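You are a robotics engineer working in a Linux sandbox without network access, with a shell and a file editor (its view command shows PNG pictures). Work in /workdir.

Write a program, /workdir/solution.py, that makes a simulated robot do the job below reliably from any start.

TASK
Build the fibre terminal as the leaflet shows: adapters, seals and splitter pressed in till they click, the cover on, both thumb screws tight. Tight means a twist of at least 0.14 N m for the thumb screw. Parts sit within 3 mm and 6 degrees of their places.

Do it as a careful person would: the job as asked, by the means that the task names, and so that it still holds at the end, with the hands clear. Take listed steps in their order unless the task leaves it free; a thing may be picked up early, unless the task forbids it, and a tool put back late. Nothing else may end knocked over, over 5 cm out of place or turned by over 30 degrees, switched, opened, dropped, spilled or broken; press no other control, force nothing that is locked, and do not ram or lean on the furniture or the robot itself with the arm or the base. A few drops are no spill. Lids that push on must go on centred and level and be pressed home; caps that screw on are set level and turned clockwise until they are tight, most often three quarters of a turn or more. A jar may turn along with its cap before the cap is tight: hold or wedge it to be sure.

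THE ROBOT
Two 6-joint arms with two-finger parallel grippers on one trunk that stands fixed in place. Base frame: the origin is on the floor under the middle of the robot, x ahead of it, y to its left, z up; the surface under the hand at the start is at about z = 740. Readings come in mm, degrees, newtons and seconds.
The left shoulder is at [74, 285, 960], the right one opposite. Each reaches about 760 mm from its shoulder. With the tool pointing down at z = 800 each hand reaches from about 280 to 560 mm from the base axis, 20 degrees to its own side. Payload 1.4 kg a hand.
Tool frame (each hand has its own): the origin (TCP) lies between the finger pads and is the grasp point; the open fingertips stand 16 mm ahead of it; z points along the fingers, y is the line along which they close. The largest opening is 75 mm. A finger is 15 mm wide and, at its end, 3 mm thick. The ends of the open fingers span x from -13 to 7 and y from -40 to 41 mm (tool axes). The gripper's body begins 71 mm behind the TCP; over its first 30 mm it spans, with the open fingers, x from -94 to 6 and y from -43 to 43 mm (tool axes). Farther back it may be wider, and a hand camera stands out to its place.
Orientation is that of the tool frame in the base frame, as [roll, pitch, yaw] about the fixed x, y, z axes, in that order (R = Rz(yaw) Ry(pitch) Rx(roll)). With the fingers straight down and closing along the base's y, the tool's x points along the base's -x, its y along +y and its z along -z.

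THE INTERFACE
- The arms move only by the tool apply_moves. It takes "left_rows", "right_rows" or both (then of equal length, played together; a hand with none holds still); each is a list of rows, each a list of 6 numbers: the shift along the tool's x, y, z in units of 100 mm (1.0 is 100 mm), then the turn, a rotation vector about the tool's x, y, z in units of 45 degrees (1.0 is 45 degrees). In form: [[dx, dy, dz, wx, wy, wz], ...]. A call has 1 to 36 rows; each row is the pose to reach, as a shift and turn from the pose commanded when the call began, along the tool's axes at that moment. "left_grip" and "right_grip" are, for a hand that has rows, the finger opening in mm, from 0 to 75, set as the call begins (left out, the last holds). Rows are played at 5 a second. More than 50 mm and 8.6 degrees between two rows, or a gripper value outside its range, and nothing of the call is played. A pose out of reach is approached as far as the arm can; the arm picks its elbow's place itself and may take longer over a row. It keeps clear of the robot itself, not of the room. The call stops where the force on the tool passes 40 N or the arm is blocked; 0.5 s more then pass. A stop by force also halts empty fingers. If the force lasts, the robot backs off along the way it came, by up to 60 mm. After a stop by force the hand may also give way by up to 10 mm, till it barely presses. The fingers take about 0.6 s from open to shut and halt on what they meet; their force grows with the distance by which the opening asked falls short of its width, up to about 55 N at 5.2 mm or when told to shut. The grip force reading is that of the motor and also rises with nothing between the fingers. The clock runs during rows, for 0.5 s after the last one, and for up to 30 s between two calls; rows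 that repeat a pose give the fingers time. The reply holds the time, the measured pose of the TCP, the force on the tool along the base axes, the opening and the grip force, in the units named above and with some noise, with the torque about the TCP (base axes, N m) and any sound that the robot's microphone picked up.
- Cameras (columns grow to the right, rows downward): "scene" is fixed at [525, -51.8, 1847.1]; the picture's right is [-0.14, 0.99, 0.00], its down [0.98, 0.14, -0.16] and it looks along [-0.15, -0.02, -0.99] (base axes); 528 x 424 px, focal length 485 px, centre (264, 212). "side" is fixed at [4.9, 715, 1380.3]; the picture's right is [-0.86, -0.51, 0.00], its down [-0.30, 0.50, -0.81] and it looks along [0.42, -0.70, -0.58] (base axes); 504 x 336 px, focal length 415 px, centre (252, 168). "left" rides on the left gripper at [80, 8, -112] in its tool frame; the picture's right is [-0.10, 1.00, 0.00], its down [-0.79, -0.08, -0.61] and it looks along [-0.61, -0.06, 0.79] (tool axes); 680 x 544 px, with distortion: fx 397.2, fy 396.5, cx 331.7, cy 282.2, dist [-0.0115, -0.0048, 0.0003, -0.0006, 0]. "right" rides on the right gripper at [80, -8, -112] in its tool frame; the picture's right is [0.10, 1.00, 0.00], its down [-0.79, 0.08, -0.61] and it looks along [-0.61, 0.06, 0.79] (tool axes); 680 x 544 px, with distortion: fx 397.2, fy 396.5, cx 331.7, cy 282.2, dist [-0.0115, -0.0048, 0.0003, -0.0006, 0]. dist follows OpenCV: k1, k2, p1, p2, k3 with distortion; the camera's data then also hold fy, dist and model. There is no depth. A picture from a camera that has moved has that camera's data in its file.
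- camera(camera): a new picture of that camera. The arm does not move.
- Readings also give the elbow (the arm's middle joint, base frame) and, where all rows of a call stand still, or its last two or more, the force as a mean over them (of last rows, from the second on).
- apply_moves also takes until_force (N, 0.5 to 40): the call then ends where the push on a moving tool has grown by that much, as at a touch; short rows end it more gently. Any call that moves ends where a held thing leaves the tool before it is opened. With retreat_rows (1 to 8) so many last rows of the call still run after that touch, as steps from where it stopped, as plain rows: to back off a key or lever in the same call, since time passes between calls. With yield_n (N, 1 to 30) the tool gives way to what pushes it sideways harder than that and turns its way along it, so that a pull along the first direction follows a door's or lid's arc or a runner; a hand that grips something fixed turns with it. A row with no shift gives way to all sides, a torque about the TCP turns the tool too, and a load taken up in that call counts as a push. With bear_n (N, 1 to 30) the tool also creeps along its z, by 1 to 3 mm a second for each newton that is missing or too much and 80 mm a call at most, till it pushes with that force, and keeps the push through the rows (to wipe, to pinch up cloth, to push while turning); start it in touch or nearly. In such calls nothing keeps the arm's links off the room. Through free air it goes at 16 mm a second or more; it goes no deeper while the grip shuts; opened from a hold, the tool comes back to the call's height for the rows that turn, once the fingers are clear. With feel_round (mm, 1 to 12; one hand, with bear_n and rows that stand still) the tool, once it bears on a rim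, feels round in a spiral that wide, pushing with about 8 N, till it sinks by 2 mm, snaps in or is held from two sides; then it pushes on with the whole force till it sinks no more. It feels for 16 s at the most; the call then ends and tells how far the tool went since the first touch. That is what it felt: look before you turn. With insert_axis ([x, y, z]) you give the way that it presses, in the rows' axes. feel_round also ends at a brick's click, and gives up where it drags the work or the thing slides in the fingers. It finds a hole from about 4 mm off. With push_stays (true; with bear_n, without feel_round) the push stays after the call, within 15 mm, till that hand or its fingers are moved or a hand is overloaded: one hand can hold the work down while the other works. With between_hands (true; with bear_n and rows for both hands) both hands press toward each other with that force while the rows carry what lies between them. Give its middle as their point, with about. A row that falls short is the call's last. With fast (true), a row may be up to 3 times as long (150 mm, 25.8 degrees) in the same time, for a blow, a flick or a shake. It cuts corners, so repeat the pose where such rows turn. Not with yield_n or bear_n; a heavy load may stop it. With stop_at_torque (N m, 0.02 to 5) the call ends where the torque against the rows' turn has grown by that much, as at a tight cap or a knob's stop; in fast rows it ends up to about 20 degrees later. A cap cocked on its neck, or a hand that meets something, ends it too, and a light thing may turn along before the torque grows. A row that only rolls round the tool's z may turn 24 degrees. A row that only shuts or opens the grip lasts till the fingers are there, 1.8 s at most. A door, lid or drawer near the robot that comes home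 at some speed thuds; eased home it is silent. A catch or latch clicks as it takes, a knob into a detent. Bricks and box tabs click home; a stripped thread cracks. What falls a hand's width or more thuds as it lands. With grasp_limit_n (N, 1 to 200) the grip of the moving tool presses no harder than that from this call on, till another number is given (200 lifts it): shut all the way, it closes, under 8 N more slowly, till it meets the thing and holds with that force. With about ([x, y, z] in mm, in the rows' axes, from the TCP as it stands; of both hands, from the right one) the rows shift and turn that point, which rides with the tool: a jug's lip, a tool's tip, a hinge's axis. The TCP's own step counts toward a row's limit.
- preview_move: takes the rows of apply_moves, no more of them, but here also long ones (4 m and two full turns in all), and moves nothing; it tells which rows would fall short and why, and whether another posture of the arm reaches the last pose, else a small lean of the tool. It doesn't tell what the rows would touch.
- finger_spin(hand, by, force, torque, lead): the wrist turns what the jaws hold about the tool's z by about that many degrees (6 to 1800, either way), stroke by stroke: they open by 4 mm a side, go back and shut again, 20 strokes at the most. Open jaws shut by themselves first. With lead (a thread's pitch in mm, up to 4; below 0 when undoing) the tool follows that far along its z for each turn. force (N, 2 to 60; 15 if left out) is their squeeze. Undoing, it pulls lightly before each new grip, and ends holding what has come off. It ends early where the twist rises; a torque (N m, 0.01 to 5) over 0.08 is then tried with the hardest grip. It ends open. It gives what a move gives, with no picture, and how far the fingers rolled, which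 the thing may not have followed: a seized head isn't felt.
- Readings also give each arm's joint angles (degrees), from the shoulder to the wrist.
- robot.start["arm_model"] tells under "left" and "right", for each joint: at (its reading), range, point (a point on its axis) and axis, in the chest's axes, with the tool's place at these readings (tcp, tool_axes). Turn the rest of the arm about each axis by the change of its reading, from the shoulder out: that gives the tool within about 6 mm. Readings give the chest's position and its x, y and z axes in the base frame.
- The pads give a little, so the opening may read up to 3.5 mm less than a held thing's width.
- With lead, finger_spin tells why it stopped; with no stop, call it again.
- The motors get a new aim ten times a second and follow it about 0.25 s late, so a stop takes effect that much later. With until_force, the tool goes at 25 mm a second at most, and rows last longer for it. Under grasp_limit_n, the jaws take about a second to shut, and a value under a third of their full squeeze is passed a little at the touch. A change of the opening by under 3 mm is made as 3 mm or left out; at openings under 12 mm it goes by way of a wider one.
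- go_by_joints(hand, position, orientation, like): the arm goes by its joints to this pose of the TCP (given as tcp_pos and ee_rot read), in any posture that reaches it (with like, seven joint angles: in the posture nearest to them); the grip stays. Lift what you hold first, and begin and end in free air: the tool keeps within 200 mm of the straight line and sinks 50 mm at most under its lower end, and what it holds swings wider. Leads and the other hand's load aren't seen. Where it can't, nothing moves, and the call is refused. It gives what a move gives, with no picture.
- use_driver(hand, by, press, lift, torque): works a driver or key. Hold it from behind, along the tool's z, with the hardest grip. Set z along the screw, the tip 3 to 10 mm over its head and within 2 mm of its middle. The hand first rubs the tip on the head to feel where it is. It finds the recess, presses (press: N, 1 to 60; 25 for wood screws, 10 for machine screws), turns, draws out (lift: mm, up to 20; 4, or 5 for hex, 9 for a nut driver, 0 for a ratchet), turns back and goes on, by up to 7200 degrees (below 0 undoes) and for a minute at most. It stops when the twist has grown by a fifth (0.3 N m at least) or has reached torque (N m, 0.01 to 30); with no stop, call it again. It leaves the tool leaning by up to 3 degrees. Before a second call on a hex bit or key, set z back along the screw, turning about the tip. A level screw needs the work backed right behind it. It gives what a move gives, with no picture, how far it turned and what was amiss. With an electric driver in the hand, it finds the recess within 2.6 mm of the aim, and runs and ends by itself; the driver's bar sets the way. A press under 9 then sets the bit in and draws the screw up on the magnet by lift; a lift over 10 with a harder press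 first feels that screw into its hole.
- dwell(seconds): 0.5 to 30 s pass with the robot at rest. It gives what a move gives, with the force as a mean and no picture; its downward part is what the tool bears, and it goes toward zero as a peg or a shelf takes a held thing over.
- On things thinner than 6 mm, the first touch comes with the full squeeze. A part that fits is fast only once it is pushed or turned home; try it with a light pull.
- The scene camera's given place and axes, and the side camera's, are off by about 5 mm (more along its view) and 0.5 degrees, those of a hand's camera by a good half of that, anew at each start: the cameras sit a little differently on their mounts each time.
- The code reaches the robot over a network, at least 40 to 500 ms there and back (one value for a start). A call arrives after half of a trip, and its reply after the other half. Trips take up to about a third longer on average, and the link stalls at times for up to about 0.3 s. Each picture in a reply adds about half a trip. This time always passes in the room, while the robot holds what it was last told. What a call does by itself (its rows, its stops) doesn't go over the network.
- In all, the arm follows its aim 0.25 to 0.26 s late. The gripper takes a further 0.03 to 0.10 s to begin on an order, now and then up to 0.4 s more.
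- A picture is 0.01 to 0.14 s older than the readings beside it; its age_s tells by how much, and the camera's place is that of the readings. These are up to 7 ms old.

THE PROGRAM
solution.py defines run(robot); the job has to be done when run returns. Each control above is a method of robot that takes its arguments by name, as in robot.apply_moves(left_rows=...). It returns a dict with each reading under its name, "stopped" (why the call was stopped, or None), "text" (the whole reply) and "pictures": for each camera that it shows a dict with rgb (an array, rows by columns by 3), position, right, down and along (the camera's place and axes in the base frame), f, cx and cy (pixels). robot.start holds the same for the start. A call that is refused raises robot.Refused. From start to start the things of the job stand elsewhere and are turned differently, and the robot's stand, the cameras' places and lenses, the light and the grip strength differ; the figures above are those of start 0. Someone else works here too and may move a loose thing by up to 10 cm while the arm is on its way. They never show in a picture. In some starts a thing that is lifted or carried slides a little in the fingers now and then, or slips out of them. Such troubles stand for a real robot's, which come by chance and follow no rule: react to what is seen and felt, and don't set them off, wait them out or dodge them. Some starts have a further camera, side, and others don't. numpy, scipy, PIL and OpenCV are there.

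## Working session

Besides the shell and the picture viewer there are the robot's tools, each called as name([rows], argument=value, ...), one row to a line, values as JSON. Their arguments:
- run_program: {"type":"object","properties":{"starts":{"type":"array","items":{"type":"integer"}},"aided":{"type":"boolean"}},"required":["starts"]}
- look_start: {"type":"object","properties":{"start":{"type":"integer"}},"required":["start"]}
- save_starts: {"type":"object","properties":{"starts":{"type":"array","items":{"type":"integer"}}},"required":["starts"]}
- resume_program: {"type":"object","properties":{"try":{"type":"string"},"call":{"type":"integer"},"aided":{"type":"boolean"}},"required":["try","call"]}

Start 0 reads:
time_s: 0.0
left_tcp_pos: [270.5, 24.6, 962.3]
left_ee_rot: [179.2, -0.2, 179.8]
left_force: [-0.3, 0.3, -1.1]
left_ft_torque: [-0.02, 0.04, -0.03]
left_grip_width: 75.0
left_grasp_force: 0.0
left_joint angles: [47.4, 23.7, 0.0, 80.0, 77.1, 90.4, 47.3]
left_elbow: [144.9, 207.2, 1201.8]
right_tcp_pos: [320.1, -230.5, 961.3]
right_ee_rot: [179.7, 0.1, 180.0]
right_force: [-0.7, 0.2, -0.3]
right_ft_torque: [0.03, 0.0, 0.03]
right_grip_width: 75.0
right_grasp_force: 0.1
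right_joint angles: [12.7, 8.7, 0.0, 99.4, 71.7, 89.7, 12.7]
right_elbow: [119.0, -286.9, 1221.1]
chest position: [0.0, 0.0, 959.8]
chest axes: [[1.0, 0.0, 0.0], [0.0, 1.0, 0.0], [0.0, 0.0, 1.0]]
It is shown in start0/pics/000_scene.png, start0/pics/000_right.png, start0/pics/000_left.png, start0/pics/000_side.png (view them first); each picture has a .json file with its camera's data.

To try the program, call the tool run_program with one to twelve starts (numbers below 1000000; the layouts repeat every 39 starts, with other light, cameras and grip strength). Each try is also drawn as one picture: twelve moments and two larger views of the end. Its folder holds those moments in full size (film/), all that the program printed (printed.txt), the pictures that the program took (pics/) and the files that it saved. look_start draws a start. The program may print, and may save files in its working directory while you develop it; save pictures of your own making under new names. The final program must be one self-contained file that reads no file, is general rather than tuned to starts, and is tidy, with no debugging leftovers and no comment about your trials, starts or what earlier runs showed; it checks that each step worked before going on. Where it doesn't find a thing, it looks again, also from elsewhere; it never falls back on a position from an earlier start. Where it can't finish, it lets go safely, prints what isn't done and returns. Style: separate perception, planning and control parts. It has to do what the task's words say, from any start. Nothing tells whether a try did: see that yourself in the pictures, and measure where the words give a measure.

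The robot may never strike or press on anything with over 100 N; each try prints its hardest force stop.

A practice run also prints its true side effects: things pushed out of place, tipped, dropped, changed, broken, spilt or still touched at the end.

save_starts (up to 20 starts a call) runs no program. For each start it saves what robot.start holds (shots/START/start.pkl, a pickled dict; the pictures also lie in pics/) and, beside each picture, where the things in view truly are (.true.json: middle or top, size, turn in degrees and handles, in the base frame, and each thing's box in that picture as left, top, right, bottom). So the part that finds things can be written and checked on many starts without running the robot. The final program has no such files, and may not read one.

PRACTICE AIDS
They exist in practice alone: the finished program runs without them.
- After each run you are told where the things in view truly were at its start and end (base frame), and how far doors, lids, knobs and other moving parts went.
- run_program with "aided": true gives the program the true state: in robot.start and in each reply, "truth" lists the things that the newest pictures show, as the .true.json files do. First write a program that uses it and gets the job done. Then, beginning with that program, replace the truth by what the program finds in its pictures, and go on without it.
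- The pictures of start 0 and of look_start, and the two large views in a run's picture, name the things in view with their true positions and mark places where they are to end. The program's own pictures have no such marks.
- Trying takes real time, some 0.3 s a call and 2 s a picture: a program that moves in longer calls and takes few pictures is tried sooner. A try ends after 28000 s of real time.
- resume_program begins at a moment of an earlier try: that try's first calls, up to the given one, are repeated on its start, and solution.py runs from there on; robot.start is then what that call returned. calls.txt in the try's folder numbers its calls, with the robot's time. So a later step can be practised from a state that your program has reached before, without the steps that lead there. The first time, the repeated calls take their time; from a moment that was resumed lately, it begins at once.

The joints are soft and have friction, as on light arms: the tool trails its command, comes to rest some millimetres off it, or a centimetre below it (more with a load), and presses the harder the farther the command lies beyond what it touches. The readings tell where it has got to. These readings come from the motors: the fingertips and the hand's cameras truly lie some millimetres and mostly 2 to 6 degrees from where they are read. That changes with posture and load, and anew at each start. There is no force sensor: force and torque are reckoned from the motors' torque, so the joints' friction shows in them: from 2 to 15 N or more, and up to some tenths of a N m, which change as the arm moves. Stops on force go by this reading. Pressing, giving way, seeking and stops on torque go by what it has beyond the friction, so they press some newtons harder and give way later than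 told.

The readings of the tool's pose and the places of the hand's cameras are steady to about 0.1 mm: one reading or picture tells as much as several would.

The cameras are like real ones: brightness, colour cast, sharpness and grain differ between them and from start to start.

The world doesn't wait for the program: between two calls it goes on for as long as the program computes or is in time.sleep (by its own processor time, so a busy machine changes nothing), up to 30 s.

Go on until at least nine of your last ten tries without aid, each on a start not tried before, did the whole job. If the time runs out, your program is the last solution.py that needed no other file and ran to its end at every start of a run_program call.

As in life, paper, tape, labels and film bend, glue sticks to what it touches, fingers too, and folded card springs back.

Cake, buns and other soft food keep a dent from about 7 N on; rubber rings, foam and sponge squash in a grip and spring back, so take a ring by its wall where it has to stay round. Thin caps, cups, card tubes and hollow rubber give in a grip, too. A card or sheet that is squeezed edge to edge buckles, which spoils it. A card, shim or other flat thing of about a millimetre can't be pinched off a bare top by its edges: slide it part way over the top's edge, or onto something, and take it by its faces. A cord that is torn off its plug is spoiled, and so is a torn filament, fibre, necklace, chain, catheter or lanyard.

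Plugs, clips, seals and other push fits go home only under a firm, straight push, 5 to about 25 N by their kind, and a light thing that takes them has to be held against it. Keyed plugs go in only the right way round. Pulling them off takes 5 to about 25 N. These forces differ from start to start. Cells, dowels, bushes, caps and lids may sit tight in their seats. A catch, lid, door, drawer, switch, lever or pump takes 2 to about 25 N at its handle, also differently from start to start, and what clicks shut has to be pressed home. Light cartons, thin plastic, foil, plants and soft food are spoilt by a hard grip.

```bash
cd /workdir; ls -laR . | head -50; cat start0/pics/*.json; nproc; free -g; python3 -c "import numpy, scipy, cv2, PIL; print(numpy.__version__, scipy.__version__, cv2.__version__, PIL.__version__)"; python3 --version
```

```text
.:
total 16
drwxr-xr-x  4 agent agent 4096 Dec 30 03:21 .
drwxr-xr-x 22 root  root  4096 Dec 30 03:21 ..
drwxr-xr-x  2 agent agent 4096 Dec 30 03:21 pics
drwxr-xr-x  3 agent agent 4096 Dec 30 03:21 start0

./pics:
total 8
drwxr-xr-x 2 agent agent 4096 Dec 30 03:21 .
drwxr-xr-x 4 agent agent 4096 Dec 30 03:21 ..

./start0:
total 12
drwxr-xr-x 3 agent agent 4096 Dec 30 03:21 .
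drwxr-xr-x 4 agent agent 4096 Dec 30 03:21 ..
drwxr-xr-x 2 agent agent 4096 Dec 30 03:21 pics

./start0/pics:
total 1496
drwxr-xr-x 2 agent agent   4096 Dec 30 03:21 .
drwxr-xr-x 3 agent agent   4096 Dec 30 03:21 ..
-rw-r--r-- 1 agent agent    276 Jan  1  1970 000_left.json
-rw-r--r-- 1 agent agent 433271 Jan  1  1970 000_left.png
-rw-r--r-- 1 agent agent    277 Jan  1  1970 000_right.json
-rw-r--r-- 1 agent agent 480066 Jan  1  1970 000_right.png
-rw-r--r-- 1 agent agent    196 Jan  1  1970 000_scene.json
-rw-r--r-- 1 agent agent 294030 Jan  1  1970 000_scene.png
-rw-r--r-- 1 agent agent    190 Jan  1  1970 000_side.json
-rw-r--r-- 1 agent agent 291032 Jan  1  1970 000_side.png
{"position": [190.6, 31.7, 1074.7], "right": [0.1017, 0.9947, 0.0134], "down": [0.7895, -0.0889, 0.6073], "along": [0.6053, -0.0512, -0.7944], "f": 397.2, "cx": 331.7, "cy": 282.2, "fy": 396.5, "dist": [-0.0115, -0.0048, 0.0003, -0.0006, 0], "model": "radial", "age_s": 0.031}{"position": [238.7, -238.4, 1072.8], "right": [-0.0961, 0.9953, 0.0063], "down": [0.7871, 0.0721, 0.6126], "along": [0.6093, 0.0638, -0.7904], "f": 397.2, "cx": 331.7, "cy": 282.2, "fy": 396.5, "dist": [-0.0115, -0.0048, 0.0003, -0.0006, 0], "model": "radial", "age_s": 0.018}{"position": [525.0, -51.8, 1847.1], "right": [-0.1405, 0.9901, 0.0], "down": [0.9781, 0.1388, -0.1552], "along": [-0.1537, -0.0218, -0.9879], "f": 485.4, "cx": 264.0, "cy": 212.0, "age_s": 0.077}{"position": [4.9, 715.0, 1380.3], "right": [-0.8578, -0.514, 0.0], "down": [-0.2996, 0.5, -0.8126], "along": [0.4176, -0.697, -0.5829], "f": 414.9, "cx": 252.0, "cy": 168.0, "age_s": 0.046}2
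               total        used        free      shared  buff/cache   available
Mem:               3           0           3           0           0           3
Swap:              0           0           0
2.3.5 1.16.1 4.12.0 12.3.0
Python 3.13.15
```

View /workdir/start0/pics/000_scene.png

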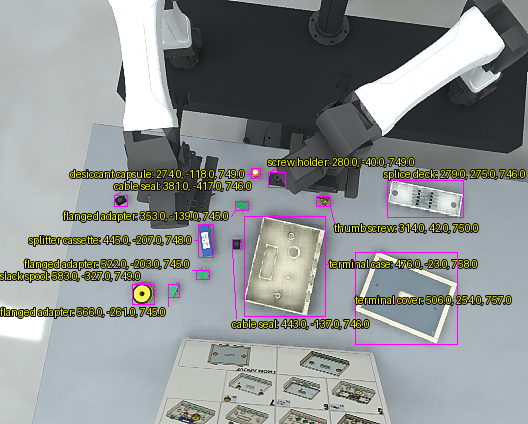

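View /workdir/start0/pics/000_right.png

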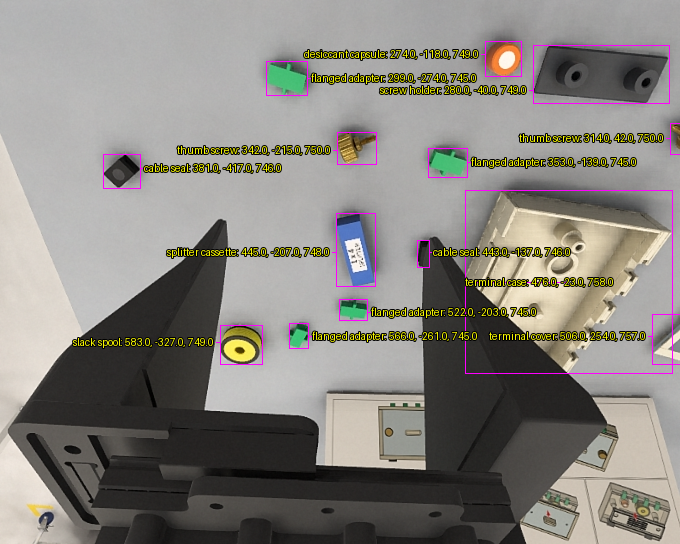

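View /workdir/start0/pics/000_left.png

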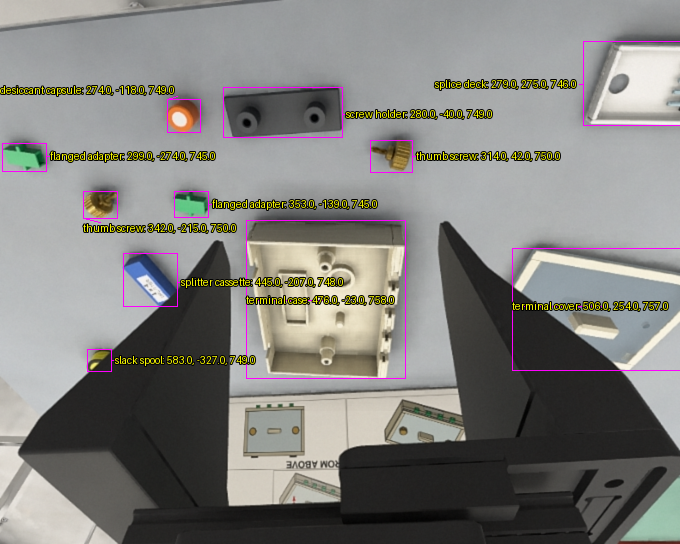

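View /workdir/start0/pics/000_side.png

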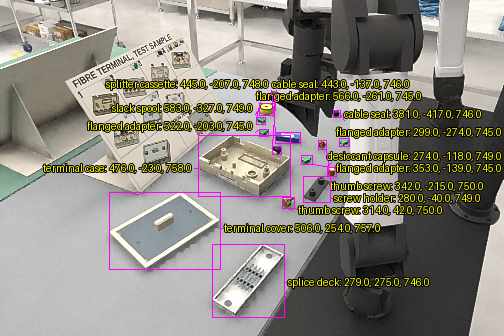

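save_starts(starts=[0,1,2,3,4,5,6,7,8,9,10,11,12,13,14,15,16,17,18,19])

```text
shots/0: start.pkl, pics/000_scene.true.json, pics/000_right.true.json, pics/000_left.true.json, pics/000_side.true.json
shots/1: start.pkl, pics/000_scene.true.json, pics/000_right.true.json, pics/000_left.true.json, pics/000_side.true.json
shots/2: start.pkl, pics/000_scene.true.json, pics/000_right.true.json, pics/000_left.true.json, pics/000_side.true.json
shots/3: start.pkl, pics/000_scene.true.json, pics/000_right.true.json, pics/000_left.true.json, pics/000_side.true.json
shots/4: start.pkl, pics/000_scene.true.json, pics/000_right.true.json, pics/000_left.true.json, pics/000_side.true.json
shots/5: start.pkl, pics/000_scene.true.json, pics/000_right.true.json, pics/000_left.true.json, pics/000_side.true.json
shots/6: start.pkl, pics/000_scene.true.json, pics/000_right.true.json, pics/000_left.true.json, pics/000_side.true.json
shots/7: start.pkl, pics/000_scene.true.json, pics/000_right.true.json, pics/000_left.true.json, pics/000_side.true.json
shots/8: start.pkl, pics/000_scene.true.json, pics/000_right.true.json, pics/000_left.true.json, pics/000_side.true.json
shots/9: start.pkl, pics/000_scene.true.json, pics/000_right.true.json, pics/000_left.true.json, pics/000_side.true.json
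shots/10: start.pkl, pics/000_scene.true.json, pics/000_right.true.json, pics/000_left.true.json, pics/000_side.true.json
shots/11: start.pkl, pics/000_scene.true.json, pics/000_right.true.json, pics/000_left.true.json, pics/000_side.true.json
shots/12: start.pkl, pics/000_scene.true.json, pics/000_right.true.json, pics/000_left.true.json, pics/000_side.true.json
shots/13: start.pkl, pics/000_scene.true.json, pics/000_right.true.json, pics/000_left.true.json, pics/000_side.true.json
shots/14: start.pkl, pics/000_scene.true.json, pics/000_right.true.json, pics/000_left.true.json, pics/000_side.true.json
shots/15: start.pkl, pics/000_scene.true.json, pics/000_right.true.json, pics/000_left.true.json, pics/000_side.true.json
shots/16: start.pkl, pics/000_scene.true.json, pics/000_right.true.json, pics/000_left.true.json, pics/000_side.true.json
shots/17: start.pkl, pics/000_scene.true.json, pics/000_right.true.json, pics/000_left.true.json, pics/000_side.true.json
shots/18: start.pkl, pics/000_scene.true.json, pics/000_right.true.json, pics/000_left.true.json, pics/000_side.true.json
shots/19: start.pkl, pics/000_scene.true.json, pics/000_right.true.json, pics/000_left.true.json, pics/000_side.true.json
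```

look_start(start=1)

```text
time_s: 0.0
left_tcp_pos: [268.7, 53.0, 961.3]
left_ee_rot: [-179.9, 0.3, 179.9]
left_force: [0.0, -0.2, 0.7]
left_ft_torque: [-0.03, 0.03, -0.04]
left_grip_width: 75.0
left_grasp_force: 0.1
left_joint angles: [44.4, 17.7, 0.0, 88.3, 73.7, 90.2, 44.3]
left_elbow: [130.9, 230.1, 1212.1]
right_tcp_pos: [205.0, -517.4, 990.0]
right_ee_rot: [-179.1, -0.2, 179.9]
right_force: [-0.7, 0.2, 0.9]
right_ft_torque: [-0.01, 0.01, 0.02]
right_grip_width: 75.0
right_grasp_force: 0.1
right_joint angles: [-48.6, 3.0, 0.0, 99.3, 77.2, 90.7, -48.5]
right_elbow: [82.2, -325.0, 1224.1]
chest position: [0.1, 0.1, 960.0]
chest axes: [[1.0, 0.0, 0.0], [0.0, 1.0, 0.0], [0.0, 0.0, 1.0]]
pictures: runs/002_start1/pics/000_scene.png, runs/002_start1/pics/000_right.png, runs/002_start1/pics/000_left.png, runs/002_start1/pics/000_side.png
```

save_starts(starts=[20,21,22,23,24,25,26,27,28,29,30,31,32,33,34,35,36,37,38,39])

```text
shots/20: start.pkl, pics/000_scene.true.json, pics/000_right.true.json, pics/000_left.true.json, pics/000_side.true.json
shots/21: start.pkl, pics/000_scene.true.json, pics/000_right.true.json, pics/000_left.true.json, pics/000_side.true.json
shots/22: start.pkl, pics/000_scene.true.json, pics/000_right.true.json, pics/000_left.true.json, pics/000_side.true.json
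shots/23: start.pkl, pics/000_scene.true.json, pics/000_right.true.json, pics/000_left.true.json, pics/000_side.true.json
shots/24: start.pkl, pics/000_scene.true.json, pics/000_right.true.json, pics/000_left.true.json, pics/000_side.true.json
shots/25: start.pkl, pics/000_scene.true.json, pics/000_right.true.json, pics/000_left.true.json, pics/000_side.true.json
shots/26: start.pkl, pics/000_scene.true.json, pics/000_right.true.json, pics/000_left.true.json, pics/000_side.true.json
shots/27: start.pkl, pics/000_scene.true.json, pics/000_right.true.json, pics/000_left.true.json, pics/000_side.true.json
shots/28: start.pkl, pics/000_scene.true.json, pics/000_right.true.json, pics/000_left.true.json, pics/000_side.true.json
shots/29: start.pkl, pics/000_scene.true.json, pics/000_right.true.json, pics/000_left.true.json, pics/000_side.true.json
shots/30: start.pkl, pics/000_scene.true.json, pics/000_right.true.json, pics/000_left.true.json, pics/000_side.true.json
shots/31: start.pkl, pics/000_scene.true.json, pics/000_right.true.json, pics/000_left.true.json, pics/000_side.true.json
shots/32: start.pkl, pics/000_scene.true.json, pics/000_right.true.json, pics/000_left.true.json, pics/000_side.true.json
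shots/33: start.pkl, pics/000_scene.true.json, pics/000_right.true.json, pics/000_left.true.json, pics/000_side.true.json
shots/34: start.pkl, pics/000_scene.true.json, pics/000_right.true.json, pics/000_left.true.json, pics/000_side.true.json
shots/35: start.pkl, pics/000_scene.true.json, pics/000_right.true.json, pics/000_left.true.json, pics/000_side.true.json
shots/36: start.pkl, pics/000_scene.true.json, pics/000_right.true.json, pics/000_left.true.json, pics/000_side.true.json
shots/37: start.pkl, pics/000_scene.true.json, pics/000_right.true.json, pics/000_left.true.json, pics/000_side.true.json
shots/38: start.pkl, pics/000_scene.true.json, pics/000_right.true.json, pics/000_left.true.json, pics/000_side.true.json
shots/39: start.pkl, pics/000_scene.true.json, pics/000_right.true.json, pics/000_left.true.json, pics/000_side.true.json
```

```bash
cd /workdir; ls shots/0/pics; python3 -c "
import json,pickle
for c in ['scene']:
    d=json.load(open('shots/0/pics/000_%s.true.json'%c))
    print(type(d))
    for t in (d if isinstance(d,list) else d.items()): print(t)
s=pickle.load(open('shots/0/start.pkl','rb'))
for k,v in s.items():
    if k=='pictures':
        for c,p in v.items(): print(c,{a:(b.shape if hasattr(b,'shape') else b) for a,b in p.items()})
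    else: print(k,':',v)
"
```

```text
000_left.json
000_left.png
000_left.true.json
000_right.json
000_right.png
000_right.true.json
000_scene.json
000_scene.png
000_scene.true.json
000_side.json
000_side.png
000_side.true.json
<class 'dict'>
('time_s', 0.0)
('things', [{'name': 'terminal case', 'centre': [476.0, -23.0, 758.0], 'size': [190.0, 140.0, 37.0], 'yaw': 175.0, 'tilt': 0, 'foot_top_z': [740.0, 777.0], 'box': [244, 216, 325, 316]}, {'name': 'slack spool', 'centre': [583.0, -327.0, 749.0], 'size': [43.0, 43.0, 18.0], 'yaw': 158.0, 'tilt': 0, 'foot_top_z': [740.0, 758.0], 'box': [132, 284, 154, 304]}, {'name': 'desiccant capsule', 'centre': [274.0, -118.0, 749.0], 'size': [20.0, 20.0, 18.0], 'yaw': -65.0, 'tilt': 0, 'foot_top_z': [740.0, 758.0], 'box': [251, 168, 260, 178]}, {'name': 'splice deck', 'centre': [279.0, 275.0, 746.0], 'size': [164.0, 52.0, 12.0], 'yaw': 86.0, 'tilt': 0, 'foot_top_z': [740.0, 752.0], 'box': [387, 180, 463, 217]}, {'name': 'terminal cover', 'centre': [506.0, 254.0, 757.0], 'size': [190.0, 140.0, 35.0], 'yaw': -104.0, 'tilt': 0, 'foot_top_z': [740.0, 775.0], 'handles': [[506.0, 254.0, 765.0]], 'box': [355, 252, 457, 344]}, {'name': 'flanged adapter', 'centre': [299.0, -274.0, 745.0], 'size': [22.0, 27.0, 10.0], 'yaw': 168.0, 'tilt': 0, 'foot_top_z': [740.0, 749.0]}, {'name': 'flanged adapter', 'centre': [522.0, -203.0, 745.0], 'size': [22.0, 27.0, 10.0], 'yaw': -5.0, 'tilt': 0, 'foot_top_z': [740.0, 749.0], 'box': [196, 270, 209, 279]}, {'name': 'flanged adapter', 'centre': [566.0, -261.0, 745.0], 'size': [22.0, 27.0, 10.0], 'yaw': -109.0, 'tilt': 0, 'foot_top_z': [740.0, 749.0], 'box': [168, 284, 179, 297]}, {'name': 'flanged adapter', 'centre': [353.0, -139.0, 745.0], 'size': [22.0, 27.0, 10.0], 'yaw': -11.0, 'tilt': 0, 'foot_top_z':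 [740.0, 749.0], 'box': [235, 201, 248, 210]}, {'name': 'cable seal', 'centre': [381.0, -417.0, 746.0], 'size': [22.0, 13.0, 16.0], 'yaw': -51.0, 'tilt': 90, 'foot_top_z': [740.0, 753.0], 'box': [114, 195, 127, 206]}, {'name': 'cable seal', 'centre': [443.0, -137.0, 746.0], 'size': [22.0, 13.0, 16.0], 'yaw': 3.0, 'tilt': 90, 'foot_top_z': [740.0, 753.0], 'box': [232, 239, 241, 249]}, {'name': 'splitter cassette', 'centre': [445.0, -207.0, 748.0], 'size': [70.0, 22.0, 16.0], 'yaw': -162.0, 'tilt': 0, 'foot_top_z': [740.0, 756.0], 'box': [198, 224, 213, 257]}, {'name': 'thumb screw', 'centre': [342.0, -215.0, 750.0], 'size': [22.0, 21.0, 30.0], 'yaw': 26.0, 'tilt': 90, 'foot_top_z': [740.0, 761.0]}, {'name': 'thumb screw', 'centre': [314.0, 42.0, 750.0], 'size': [22.0, 21.0, 30.0], 'yaw': 162.0, 'tilt': 90, 'foot_top_z': [740.0, 761.0], 'box': [316, 196, 330, 206]}, {'name': 'screw holder', 'centre': [280.0, -40.0, 749.0], 'size': [90.0, 32.0, 19.0], 'yaw': -90.0, 'tilt': 0, 'foot_top_z': [740.0, 759.0], 'box': [268, 172, 285, 187]}])
stopped : None
text : time_s: 0.0
left_tcp_pos: [270.5, 24.6, 962.3]
left_ee_rot: [179.2, -0.2, 179.8]
left_force: [-0.3, 0.3, -1.1]
left_ft_torque: [-0.02, 0.04, -0.03]
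left_grip_width: 75.0
left_grasp_force: 0.0
left_joint angles: [47.4, 23.7, 0.0, 80.0, 77.1, 90.4, 47.3]
left_elbow: [144.9, 207.2, 1201.8]
right_tcp_pos: [320.1, -230.5, 961.3]
right_ee_rot: [179.7, 0.1, 180.0]
right_force: [-0.7, 0.2, -0.3]
right_ft_torque: [0.03, 0.0, 0.03]
right_grip_width: 75.0
right_grasp_force: 0.1
right_joint angles: [12.7, 8.7, 0.0, 99.4, 71.7, 89.7, 12.7]
right_elbow: [119.0, -286.9, 1221.1]
chest position: [0.0, 0.0, 959.8]
chest axes: [[1.0, 0.0, 0.0], [0.0, 1.0, 0.0], [0.0, 0.0, 1.0]]
time_s : 0.0
left_tcp_pos : [270.5, 24.6, 962.3]
left_ee_rot : [179.2, -0.2, 179.8]
left_force : [-0.3, 0.3, -1.1]
left_ft_torque : [-0.02, 0.04, -0.03]
left_grip_width : 75.0
left_grasp_force : 0.0
left_joint angles : [47.4, 23.7, 0.0, 80.0, 77.1, 90.4, 47.3]
left_elbow : [144.9, 207.2, 1201.8]
right_tcp_pos : [320.1, -230.5, 961.3]
right_ee_rot : [179.7, 0.1, 180.0]
right_force : [-0.7, 0.2, -0.3]
right_ft_torque : [0.03, 0.0, 0.03]
right_grip_width : 75.0
right_grasp_force : 0.1
right_joint angles : [12.7, 8.7, 0.0, 99.4, 71.7, 89.7, 12.7]
right_elbow : [119.0, -286.9, 1221.1]
chest position : [0.0, 0.0, 959.8]
chest axes : [[1.0, 0.0, 0.0], [0.0, 1.0, 0.0], [0.0, 0.0, 1.0]]
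scene {'position': (3,), 'right': (3,), 'down': (3,), 'along': (3,), 'f': 485.4, 'cx': 264.0, 'cy': 212.0, 'age_s': 0.077, 'rgb': (424, 528, 3)}
right {'position': (3,), 'right': (3,), 'down': (3,), 'along': (3,), 'f': 397.2, 'cx': 331.7, 'cy': 282.2, 'fy': 396.5, 'dist': (5,), 'model': 'radial', 'age_s': 0.018, 'rgb': (544, 680, 3)}
left {'position': (3,), 'right': (3,), 'down': (3,), 'along': (3,), 'f': 397.2, 'cx': 331.7, 'cy': 282.2, 'fy': 396.5, 'dist': (5,), 'model': 'radial', 'age_s': 0.031, 'rgb': (544, 680, 3)}
side {'position': (3,), 'right': (3,), 'down': (3,), 'along': (3,), 'f': 414.9, 'cx': 252.0, 'cy': 168.0, 'age_s': 0.046, 'rgb': (336, 504, 3)}
arm_model : {'left': {'at': [47.44, 23.65, 0.0, 79.95, 77.12, 90.37, 47.26], 'range': [[-148.0, 173.0], [-88.0, 118.0], [0.0, 0.0], [2.0, 175.0], [-88.0, 88.0], [2.0, 178.0], [-118.0, 118.0]], 'point': [[60.0, 300.0, -40.9], [73.5, 285.3, 0.0], [73.5, 285.3, 0.0], [145.2, 207.2, 241.8], [315.8, 21.4, 242.5], [341.9, -6.9, 168.0], [315.0, 22.6, 133.2]], 'axis': [[0.0, 0.0, -1.0], [0.7366, 0.6764, 0.0], [0.0, 0.0, 0.0], [0.7366, 0.6764, 0.0], [0.7366, 0.6764, 0.0], [0.6763, -0.7365, -0.0126], [0.0038, -0.0137, 0.9999]], 'slides': [False, False, False, False, False, False, False], 'tcp': [270.5, 24.6, 2.4], 'tool_axes': [[-1.0, 0.0032, 0.0039], [0.0032, 0.9999, 0.0136], [-0.0038, 0.0137, -0.9999]]}, 'right': {'at': [12.67, 8.72, 0.0, 99.43, 71.72, 89.69, 12.68], 'range': [[-148.0, 173.0], [-88.0, 118.0], [0.0, 0.0], [2.0, 175.0], [-88.0, 88.0], [2.0, 178.0], [-118.0, 118.0]], 'point': [[60.0, -300.0, -40.9], [79.5, -295.6, 0.0], [79.5, -295.6, 0.0], [118.5, -286.8, 261.0], [363.9, -231.7, 241.7], [402.6, -223.0, 167.8], [364.1, -231.4, 132.4]], 'axis': [[0.0, 0.0, 1.0], [-0.2193, 0.9757, 0.0], [0.0, 0.0, 0.0], [-0.2193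, 0.9757, 0.0], [-0.2193, 0.9757, 0.0], [-0.9757, -0.2193, -0.0025], [0.0012, 0.0059, -1.0]], 'slides': [False, False, False, False, False, False, False], 'tcp': [320.3, -230.7, 1.3], 'tool_axes': [[-1.0, 0.0003, -0.0012], [0.0003, 1.0, 0.0059], [0.0012, 0.0059, -1.0]]}}
```

View /workdir/runs/002_start1/pics/000_scene.png

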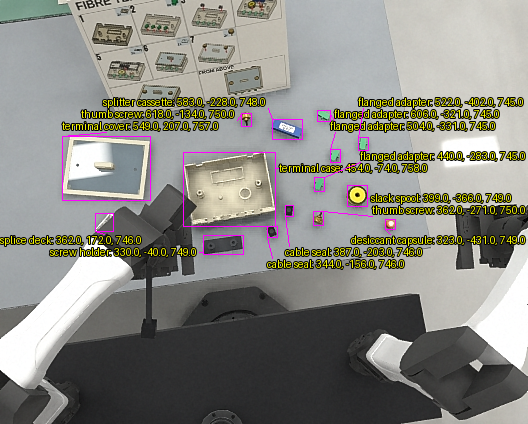

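```bash
cd /workdir; mkdir -p tmp; cat > tools_common.py <<'E'
import json,pickle,glob,os
import numpy as np, cv2
def truth(s):
    things=[]
    for f in sorted(glob.glob('shots/%d/pics/*.true.json'%s)):
        for t in json.load(open(f))['things']:
            if not any(u['name']==t['name'] and u['centre']==t['centre'] for u in things): things.append(t)
    return things
def start(s): return pickle.load(open('shots/%d/start.pkl'%s,'rb'))
def montage(ims,cols,scale=1.0):
    ims=[cv2.resize(i,None,fx=scale,fy=scale,interpolation=cv2.INTER_AREA if scale<1 else cv2.INTER_CUBIC) for i in ims]
    h=max(i.shape[0] for i in ims); w=max(i.shape[1] for i in ims)
    rows=(len(ims)+cols-1)//cols
    out=np.zeros((rows*h,cols*w,3),np.uint8)
    for k,i in enumerate(ims):
        out[(k//cols)*h:(k//cols)*h+i.shape[0],(k%cols)*w:(k%cols)*w+i.shape[1]]=i
    return out
E
python3 -c "
from tools_common import *
for s in range(40):
    T=truth(s); S=start(s)
    def f(n): return [(t['centre'][:2],t['yaw'],t['tilt']) for t in T if t['name']==n]
    print(s,list(S['pictures']),'n',len(T),'tablez',T[0]['foot_top_z'][0],'case',f('terminal case'),'cover',f('terminal cover'),'deck',f('splice deck'),'holder',f('screw holder'))
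ims=[cv2.imread('shots/%d/pics/000_scene.png'%s) for s in range(40)]
print([i.shape for i in ims])
for k in range(0,40,12):
    cv2.imwrite('tmp/m%d.png'%k,montage(ims[k:k+12],4,0.9))
"
```

```text
0 ['scene', 'right', 'left', 'side'] n 15 tablez 740.0 case [([476.0, -23.0], 175.0, 0)] cover [([506.0, 254.0], -104.0, 0)] deck [([279.0, 275.0], 86.0, 0)] holder [([280.0, -40.0], -90.0, 0)]
1 ['scene', 'right', 'left', 'side'] n 15 tablez 740.0 case [([454.0, -74.0], -88.0, 0)] cover [([549.0, 207.0], -102.0, 0)] deck [([362.0, 172.0], 43.0, 0)] holder [([330.0, -40.0], -90.0, 0)]
2 ['scene', 'right', 'left', 'side'] n 15 tablez 740.0 case [([568.0, 54.0], -69.0, 0)] cover [([552.0, 316.0], -179.0, 0)] deck [([386.0, 316.0], 68.0, 0)] holder [([330.0, 10.0], -90.0, 0)]
3 ['scene', 'right', 'left', 'side'] n 15 tablez 740.0 case [([481.0, 90.0], 81.0, 0)] cover [([525.0, 329.0], -93.0, 0)] deck [([345.0, 443.0], 99.0, 0)] holder [([330.0, 60.0], -90.0, 0)]
4 ['scene', 'right', 'left', 'side'] n 15 tablez 740.0 case [([488.0, -7.0], 102.0, 0)] cover [([528.0, 247.0], 88.0, 0)] deck [([371.0, 274.0], 86.0, 0)] holder [([330.0, -40.0], -90.0, 0)]
5 ['scene', 'right', 'left', 'side'] n 15 tablez 740.0 case [([602.0, 91.0], -4.0, 0)] cover [([633.0, 295.0], -36.0, 0)] deck [([459.0, 331.0], -83.0, 0)] holder [([430.0, 60.0], -90.0, 0)]
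6 ['scene', 'right', 'left', 'side'] n 15 tablez 740.0 case [([569.0, 3.0], -98.0, 0)] cover [([477.0, 352.0], -96.0, 0)] deck [([354.0, 214.0], -91.0, 0)] holder [([380.0, -40.0], -90.0, 0)]
7 ['scene', 'right', 'left', 'side'] n 15 tablez 740.0 case [([497.0, -76.0], -93.0, 0)] cover [([541.0, 259.0], 95.0, 0)] deck [([374.0, 123.0], 64.0, 0)] holder [([330.0, -90.0], -90.0, 0)]
8 ['scene', 'right', 'left', 'side'] n 15 tablez 740.0 case [([630.0, -15.0], 94.0, 0)] cover [([650.0, 258.0], -76.0, 0)] deck [([434.0, 344.0], -105.0, 0)] holder [([430.0, 10.0], -90.0, 0)]
9 ['scene', 'right', 'left', 'side'] n 15 tablez 740.0 case [([511.0, -66.0], 177.0, 0)] cover [([517.0, 185.0], -111.0, 0)] deck [([353.0, 178.0], 73.0, 0)] holder [([361.0, -18.0], -90.0, 0)]
10 ['scene', 'right', 'left', 'side'] n 15 tablez 740.0 case [([540.0, -40.0], -90.0, 0)] cover [([575.0, 214.0], -169.0, 0)] deck [([350.0, 201.0], -101.0, 0)] holder [([380.0, -40.0], -90.0, 0)]
11 ['scene', 'right', 'left', 'side'] n 15 tablez 740.0 case [([556.0, 121.0], -71.0, 0)] cover [([584.0, 369.0], -167.0, 0)] deck [([403.0, 339.0], 71.0, 0)] holder [([397.0, 118.0], -108.0, 0)]
12 ['scene', 'right', 'left', 'side'] n 15 tablez 740.0 case [([425.0, 37.0], -95.0, 0)] cover [([476.0, 303.0], 0.0, 0)] deck [([301.0, 242.0], -90.0, 0)] holder [([280.0, 10.0], -90.0, 0)]
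13 ['scene', 'right', 'left', 'side'] n 15 tablez 740.0 case [([494.0, -93.0], 143.0, 0)] cover [([516.0, 282.0], -36.0, 0)] deck [([336.0, 184.0], 85.0, 0)] holder [([330.0, -40.0], -90.0, 0)]
14 ['scene', 'right', 'left', 'side'] n 15 tablez 740.0 case [([448.0, -94.0], -90.0, 0)] cover [([477.0, 144.0], -4.0, 0)] deck [([322.0, 117.0], 99.0, 0)] holder [([280.0, -90.0], -90.0, 0)]
15 ['scene', 'right', 'left', 'side'] n 15 tablez 740.0 case [([585.0, 38.0], 97.0, 0)] cover [([649.0, 278.0], -77.0, 0)] deck [([453.0, 257.0], 49.0, 0)] holder [([430.0, -40.0], -90.0, 0)]
16 ['scene', 'right', 'left', 'side'] n 15 tablez 740.0 case [([530.0, -39.0], -73.0, 0)] cover [([505.0, 343.0], 164.0, 0)] deck [([319.0, 276.0], 91.0, 0)] holder [([330.0, 10.0], -90.0, 0)]
17 ['scene', 'right', 'left', 'side'] n 15 tablez 740.0 case [([490.0, -40.0], -90.0, 0)] cover [([531.0, 217.0], -95.0, 0)] deck [([382.0, 184.0], 99.0, 0)] holder [([330.0, -40.0], -90.0, 0)]
18 ['scene', 'right', 'left', 'side'] n 16 tablez 740.0 case [([429.0, -33.0], -91.0, 0)] cover [([443.0, 231.0], -85.0, 0)] deck [([289.0, 241.0], -87.0, 0)] holder [([309.0, -145.0], -110.0, 0)]
19 ['scene', 'right', 'left', 'side'] n 16 tablez 740.0 case [([477.0, 53.0], -174.0, 0)] cover [([540.0, 281.0], 10.0, 0)] deck [([310.0, 321.0], -69.0, 0)] holder [([280.0, -40.0], -90.0, 0)]
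20 ['scene', 'right', 'left', 'side'] n 16 tablez 740.0 case [([504.0, 46.0], -179.0, 0)] cover [([471.0, 324.0], -62.0, 0)] deck [([316.0, 367.0], 89.0, 0)] holder [([330.0, 60.0], -90.0, 0)]
21 ['scene', 'right', 'left', 'side'] n 15 tablez 740.0 case [([527.0, -114.0], 82.0, 0)] cover [([524.0, 177.0], 12.0, 0)] deck [([346.0, 231.0], -102.0, 0)] holder [([330.0, -40.0], -90.0, 0)]
22 ['scene', 'right', 'left', 'side'] n 15 tablez 740.0 case [([497.0, -57.0], -93.0, 0)] cover [([525.0, 246.0], -72.0, 0)] deck [([354.0, 255.0], -100.0, 0)] holder [([330.0, -40.0], -90.0, 0)]
23 ['scene', 'right', 'left', 'side'] n 15 tablez 740.0 case [([572.0, 38.0], -175.0, 0)] cover [([527.0, 308.0], -85.0, 0)] deck [([379.0, 242.0], 71.0, 0)] holder [([380.0, 10.0], -90.0, 0)]
24 ['scene', 'right', 'left', 'side'] n 16 tablez 740.0 case [([505.0, -92.0], -82.0, 0)] cover [([575.0, 164.0], -76.0, 0)] deck [([416.0, 184.0], 102.0, 0)] holder [([380.0, -90.0], -90.0, 0)]
25 ['scene', 'right', 'left', 'side'] n 15 tablez 740.0 case [([620.0, -26.0], -90.0, 0)] cover [([716.0, 241.0], 80.0, 0)] deck [([477.0, 161.0], 82.0, 0)] holder [([430.0, -40.0], -90.0, 0)]
26 ['scene', 'right', 'left', 'side'] n 15 tablez 740.0 case [([506.0, 64.0], 113.0, 0)] cover [([594.0, 327.0], 91.0, 0)] deck [([419.0, 353.0], 112.0, 0)] holder [([330.0, 10.0], -90.0, 0)]
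27 ['scene', 'right', 'left', 'side'] n 15 tablez 740.0 case [([567.0, -75.0], -79.0, 0)] cover [([581.0, 247.0], 50.0, 0)] deck [([372.0, 219.0], 64.0, 0)] holder [([380.0, -90.0], -90.0, 0)]
28 ['scene', 'right', 'left', 'side'] n 15 tablez 740.0 case [([584.0, 28.0], -47.0, 0)] cover [([619.0, 309.0], 77.0, 0)] deck [([414.0, 410.0], -74.0, 0)] holder [([380.0, 60.0], -90.0, 0)]
29 ['scene', 'right', 'left', 'side'] n 15 tablez 740.0 case [([545.0, -46.0], -144.0, 0)] cover [([563.0, 251.0], -84.0, 0)] deck [([416.0, 251.0], -95.0, 0)] holder [([380.0, -40.0], -90.0, 0)]
30 ['scene', 'right', 'left', 'side'] n 16 tablez 740.0 case [([471.0, 108.0], -175.0, 0)] cover [([549.0, 337.0], 97.0, 0)] deck [([383.0, 382.0], -86.0, 0)] holder [([330.0, 110.0], -90.0, 0)]
31 ['scene', 'right', 'left', 'side'] n 15 tablez 740.0 case [([527.0, -88.0], -9.0, 0)] cover [([535.0, 140.0], 62.0, 0)] deck [([347.0, 237.0], -123.0, 0)] holder [([330.0, -40.0], -90.0, 0)]
32 ['scene', 'right', 'left', 'side'] n 15 tablez 740.0 case [([605.0, -57.0], 92.0, 0)] cover [([570.0, 349.0], -6.0, 0)] deck [([389.0, 224.0], -101.0, 0)] holder [([380.0, -40.0], -90.0, 0)]
33 ['scene', 'right', 'left', 'side'] n 16 tablez 740.0 case [([475.0, -26.0], -173.0, 0)] cover [([479.0, 260.0], 122.0, 0)] deck [([305.0, 115.0], -88.0, 0)] holder [([280.0, -90.0], -90.0, 0)]
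34 ['scene', 'right', 'left', 'side'] n 15 tablez 740.0 case [([491.0, -78.0], -11.0, 0)] cover [([469.0, 244.0], -175.0, 0)] deck [([436.0, 92.0], 3.0, 0)] holder [([330.0, -90.0], -90.0, 0)]
35 ['scene', 'right', 'left', 'side'] n 15 tablez 740.0 case [([609.0, 13.0], 53.0, 0)] cover [([633.0, 244.0], 177.0, 0)] deck [([450.0, 278.0], -112.0, 0)] holder [([430.0, 10.0], -90.0, 0)]
36 ['scene', 'right', 'left', 'side'] n 15 tablez 740.0 case [([495.0, 85.0], -96.0, 0)] cover [([602.0, 391.0], -167.0, 0)] deck [([410.0, 293.0], 112.0, 0)] holder [([330.0, 60.0], -90.0, 0)]
37 ['scene', 'right', 'left', 'side'] n 15 tablez 740.0 case [([523.0, -20.0], -80.0, 0)] cover [([506.0, 321.0], -68.0, 0)] deck [([307.0, 168.0], -77.0, 0)] holder [([330.0, -40.0], -90.0, 0)]
38 ['scene', 'right', 'left', 'side'] n 15 tablez 740.0 case [([513.0, -50.0], -179.0, 0)] cover [([708.0, 278.0], 171.0, 0)] deck [([397.0, 321.0], -127.0, 0)] holder [([330.0, 10.0], -90.0, 0)]
39 ['scene', 'right', 'left', 'side'] n 15 tablez 740.0 case [([476.0, -23.0], 175.0, 0)] cover [([506.0, 254.0], -104.0, 0)] deck [([279.0, 275.0], 86.0, 0)] holder [([280.0, -40.0], -90.0, 0)]
[(424, 528, 3), (424, 528, 3), (424, 528, 3), (424, 528, 3), (424, 528, 3), (424, 528, 3), (424, 528, 3), (424, 528, 3), (424, 528, 3), (424, 528, 3), (424, 528, 3), (424, 528, 3), (424, 528, 3), (424, 528, 3), (424, 528, 3), (424, 528, 3), (424, 528, 3), (424, 528, 3), (424, 528, 3), (424, 528, 3), (424, 528, 3), (424, 528, 3), (424, 528, 3), (424, 528, 3), (424, 528, 3), (424, 528, 3), (424, 528, 3), (424, 528, 3), (424, 528, 3), (424, 528, 3), (424, 528, 3), (424, 528, 3), (424, 528, 3), (424, 528, 3), (424, 528, 3), (424, 528, 3), (424, 528, 3), (424, 528, 3), (424, 528, 3), (424, 528, 3)]
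```

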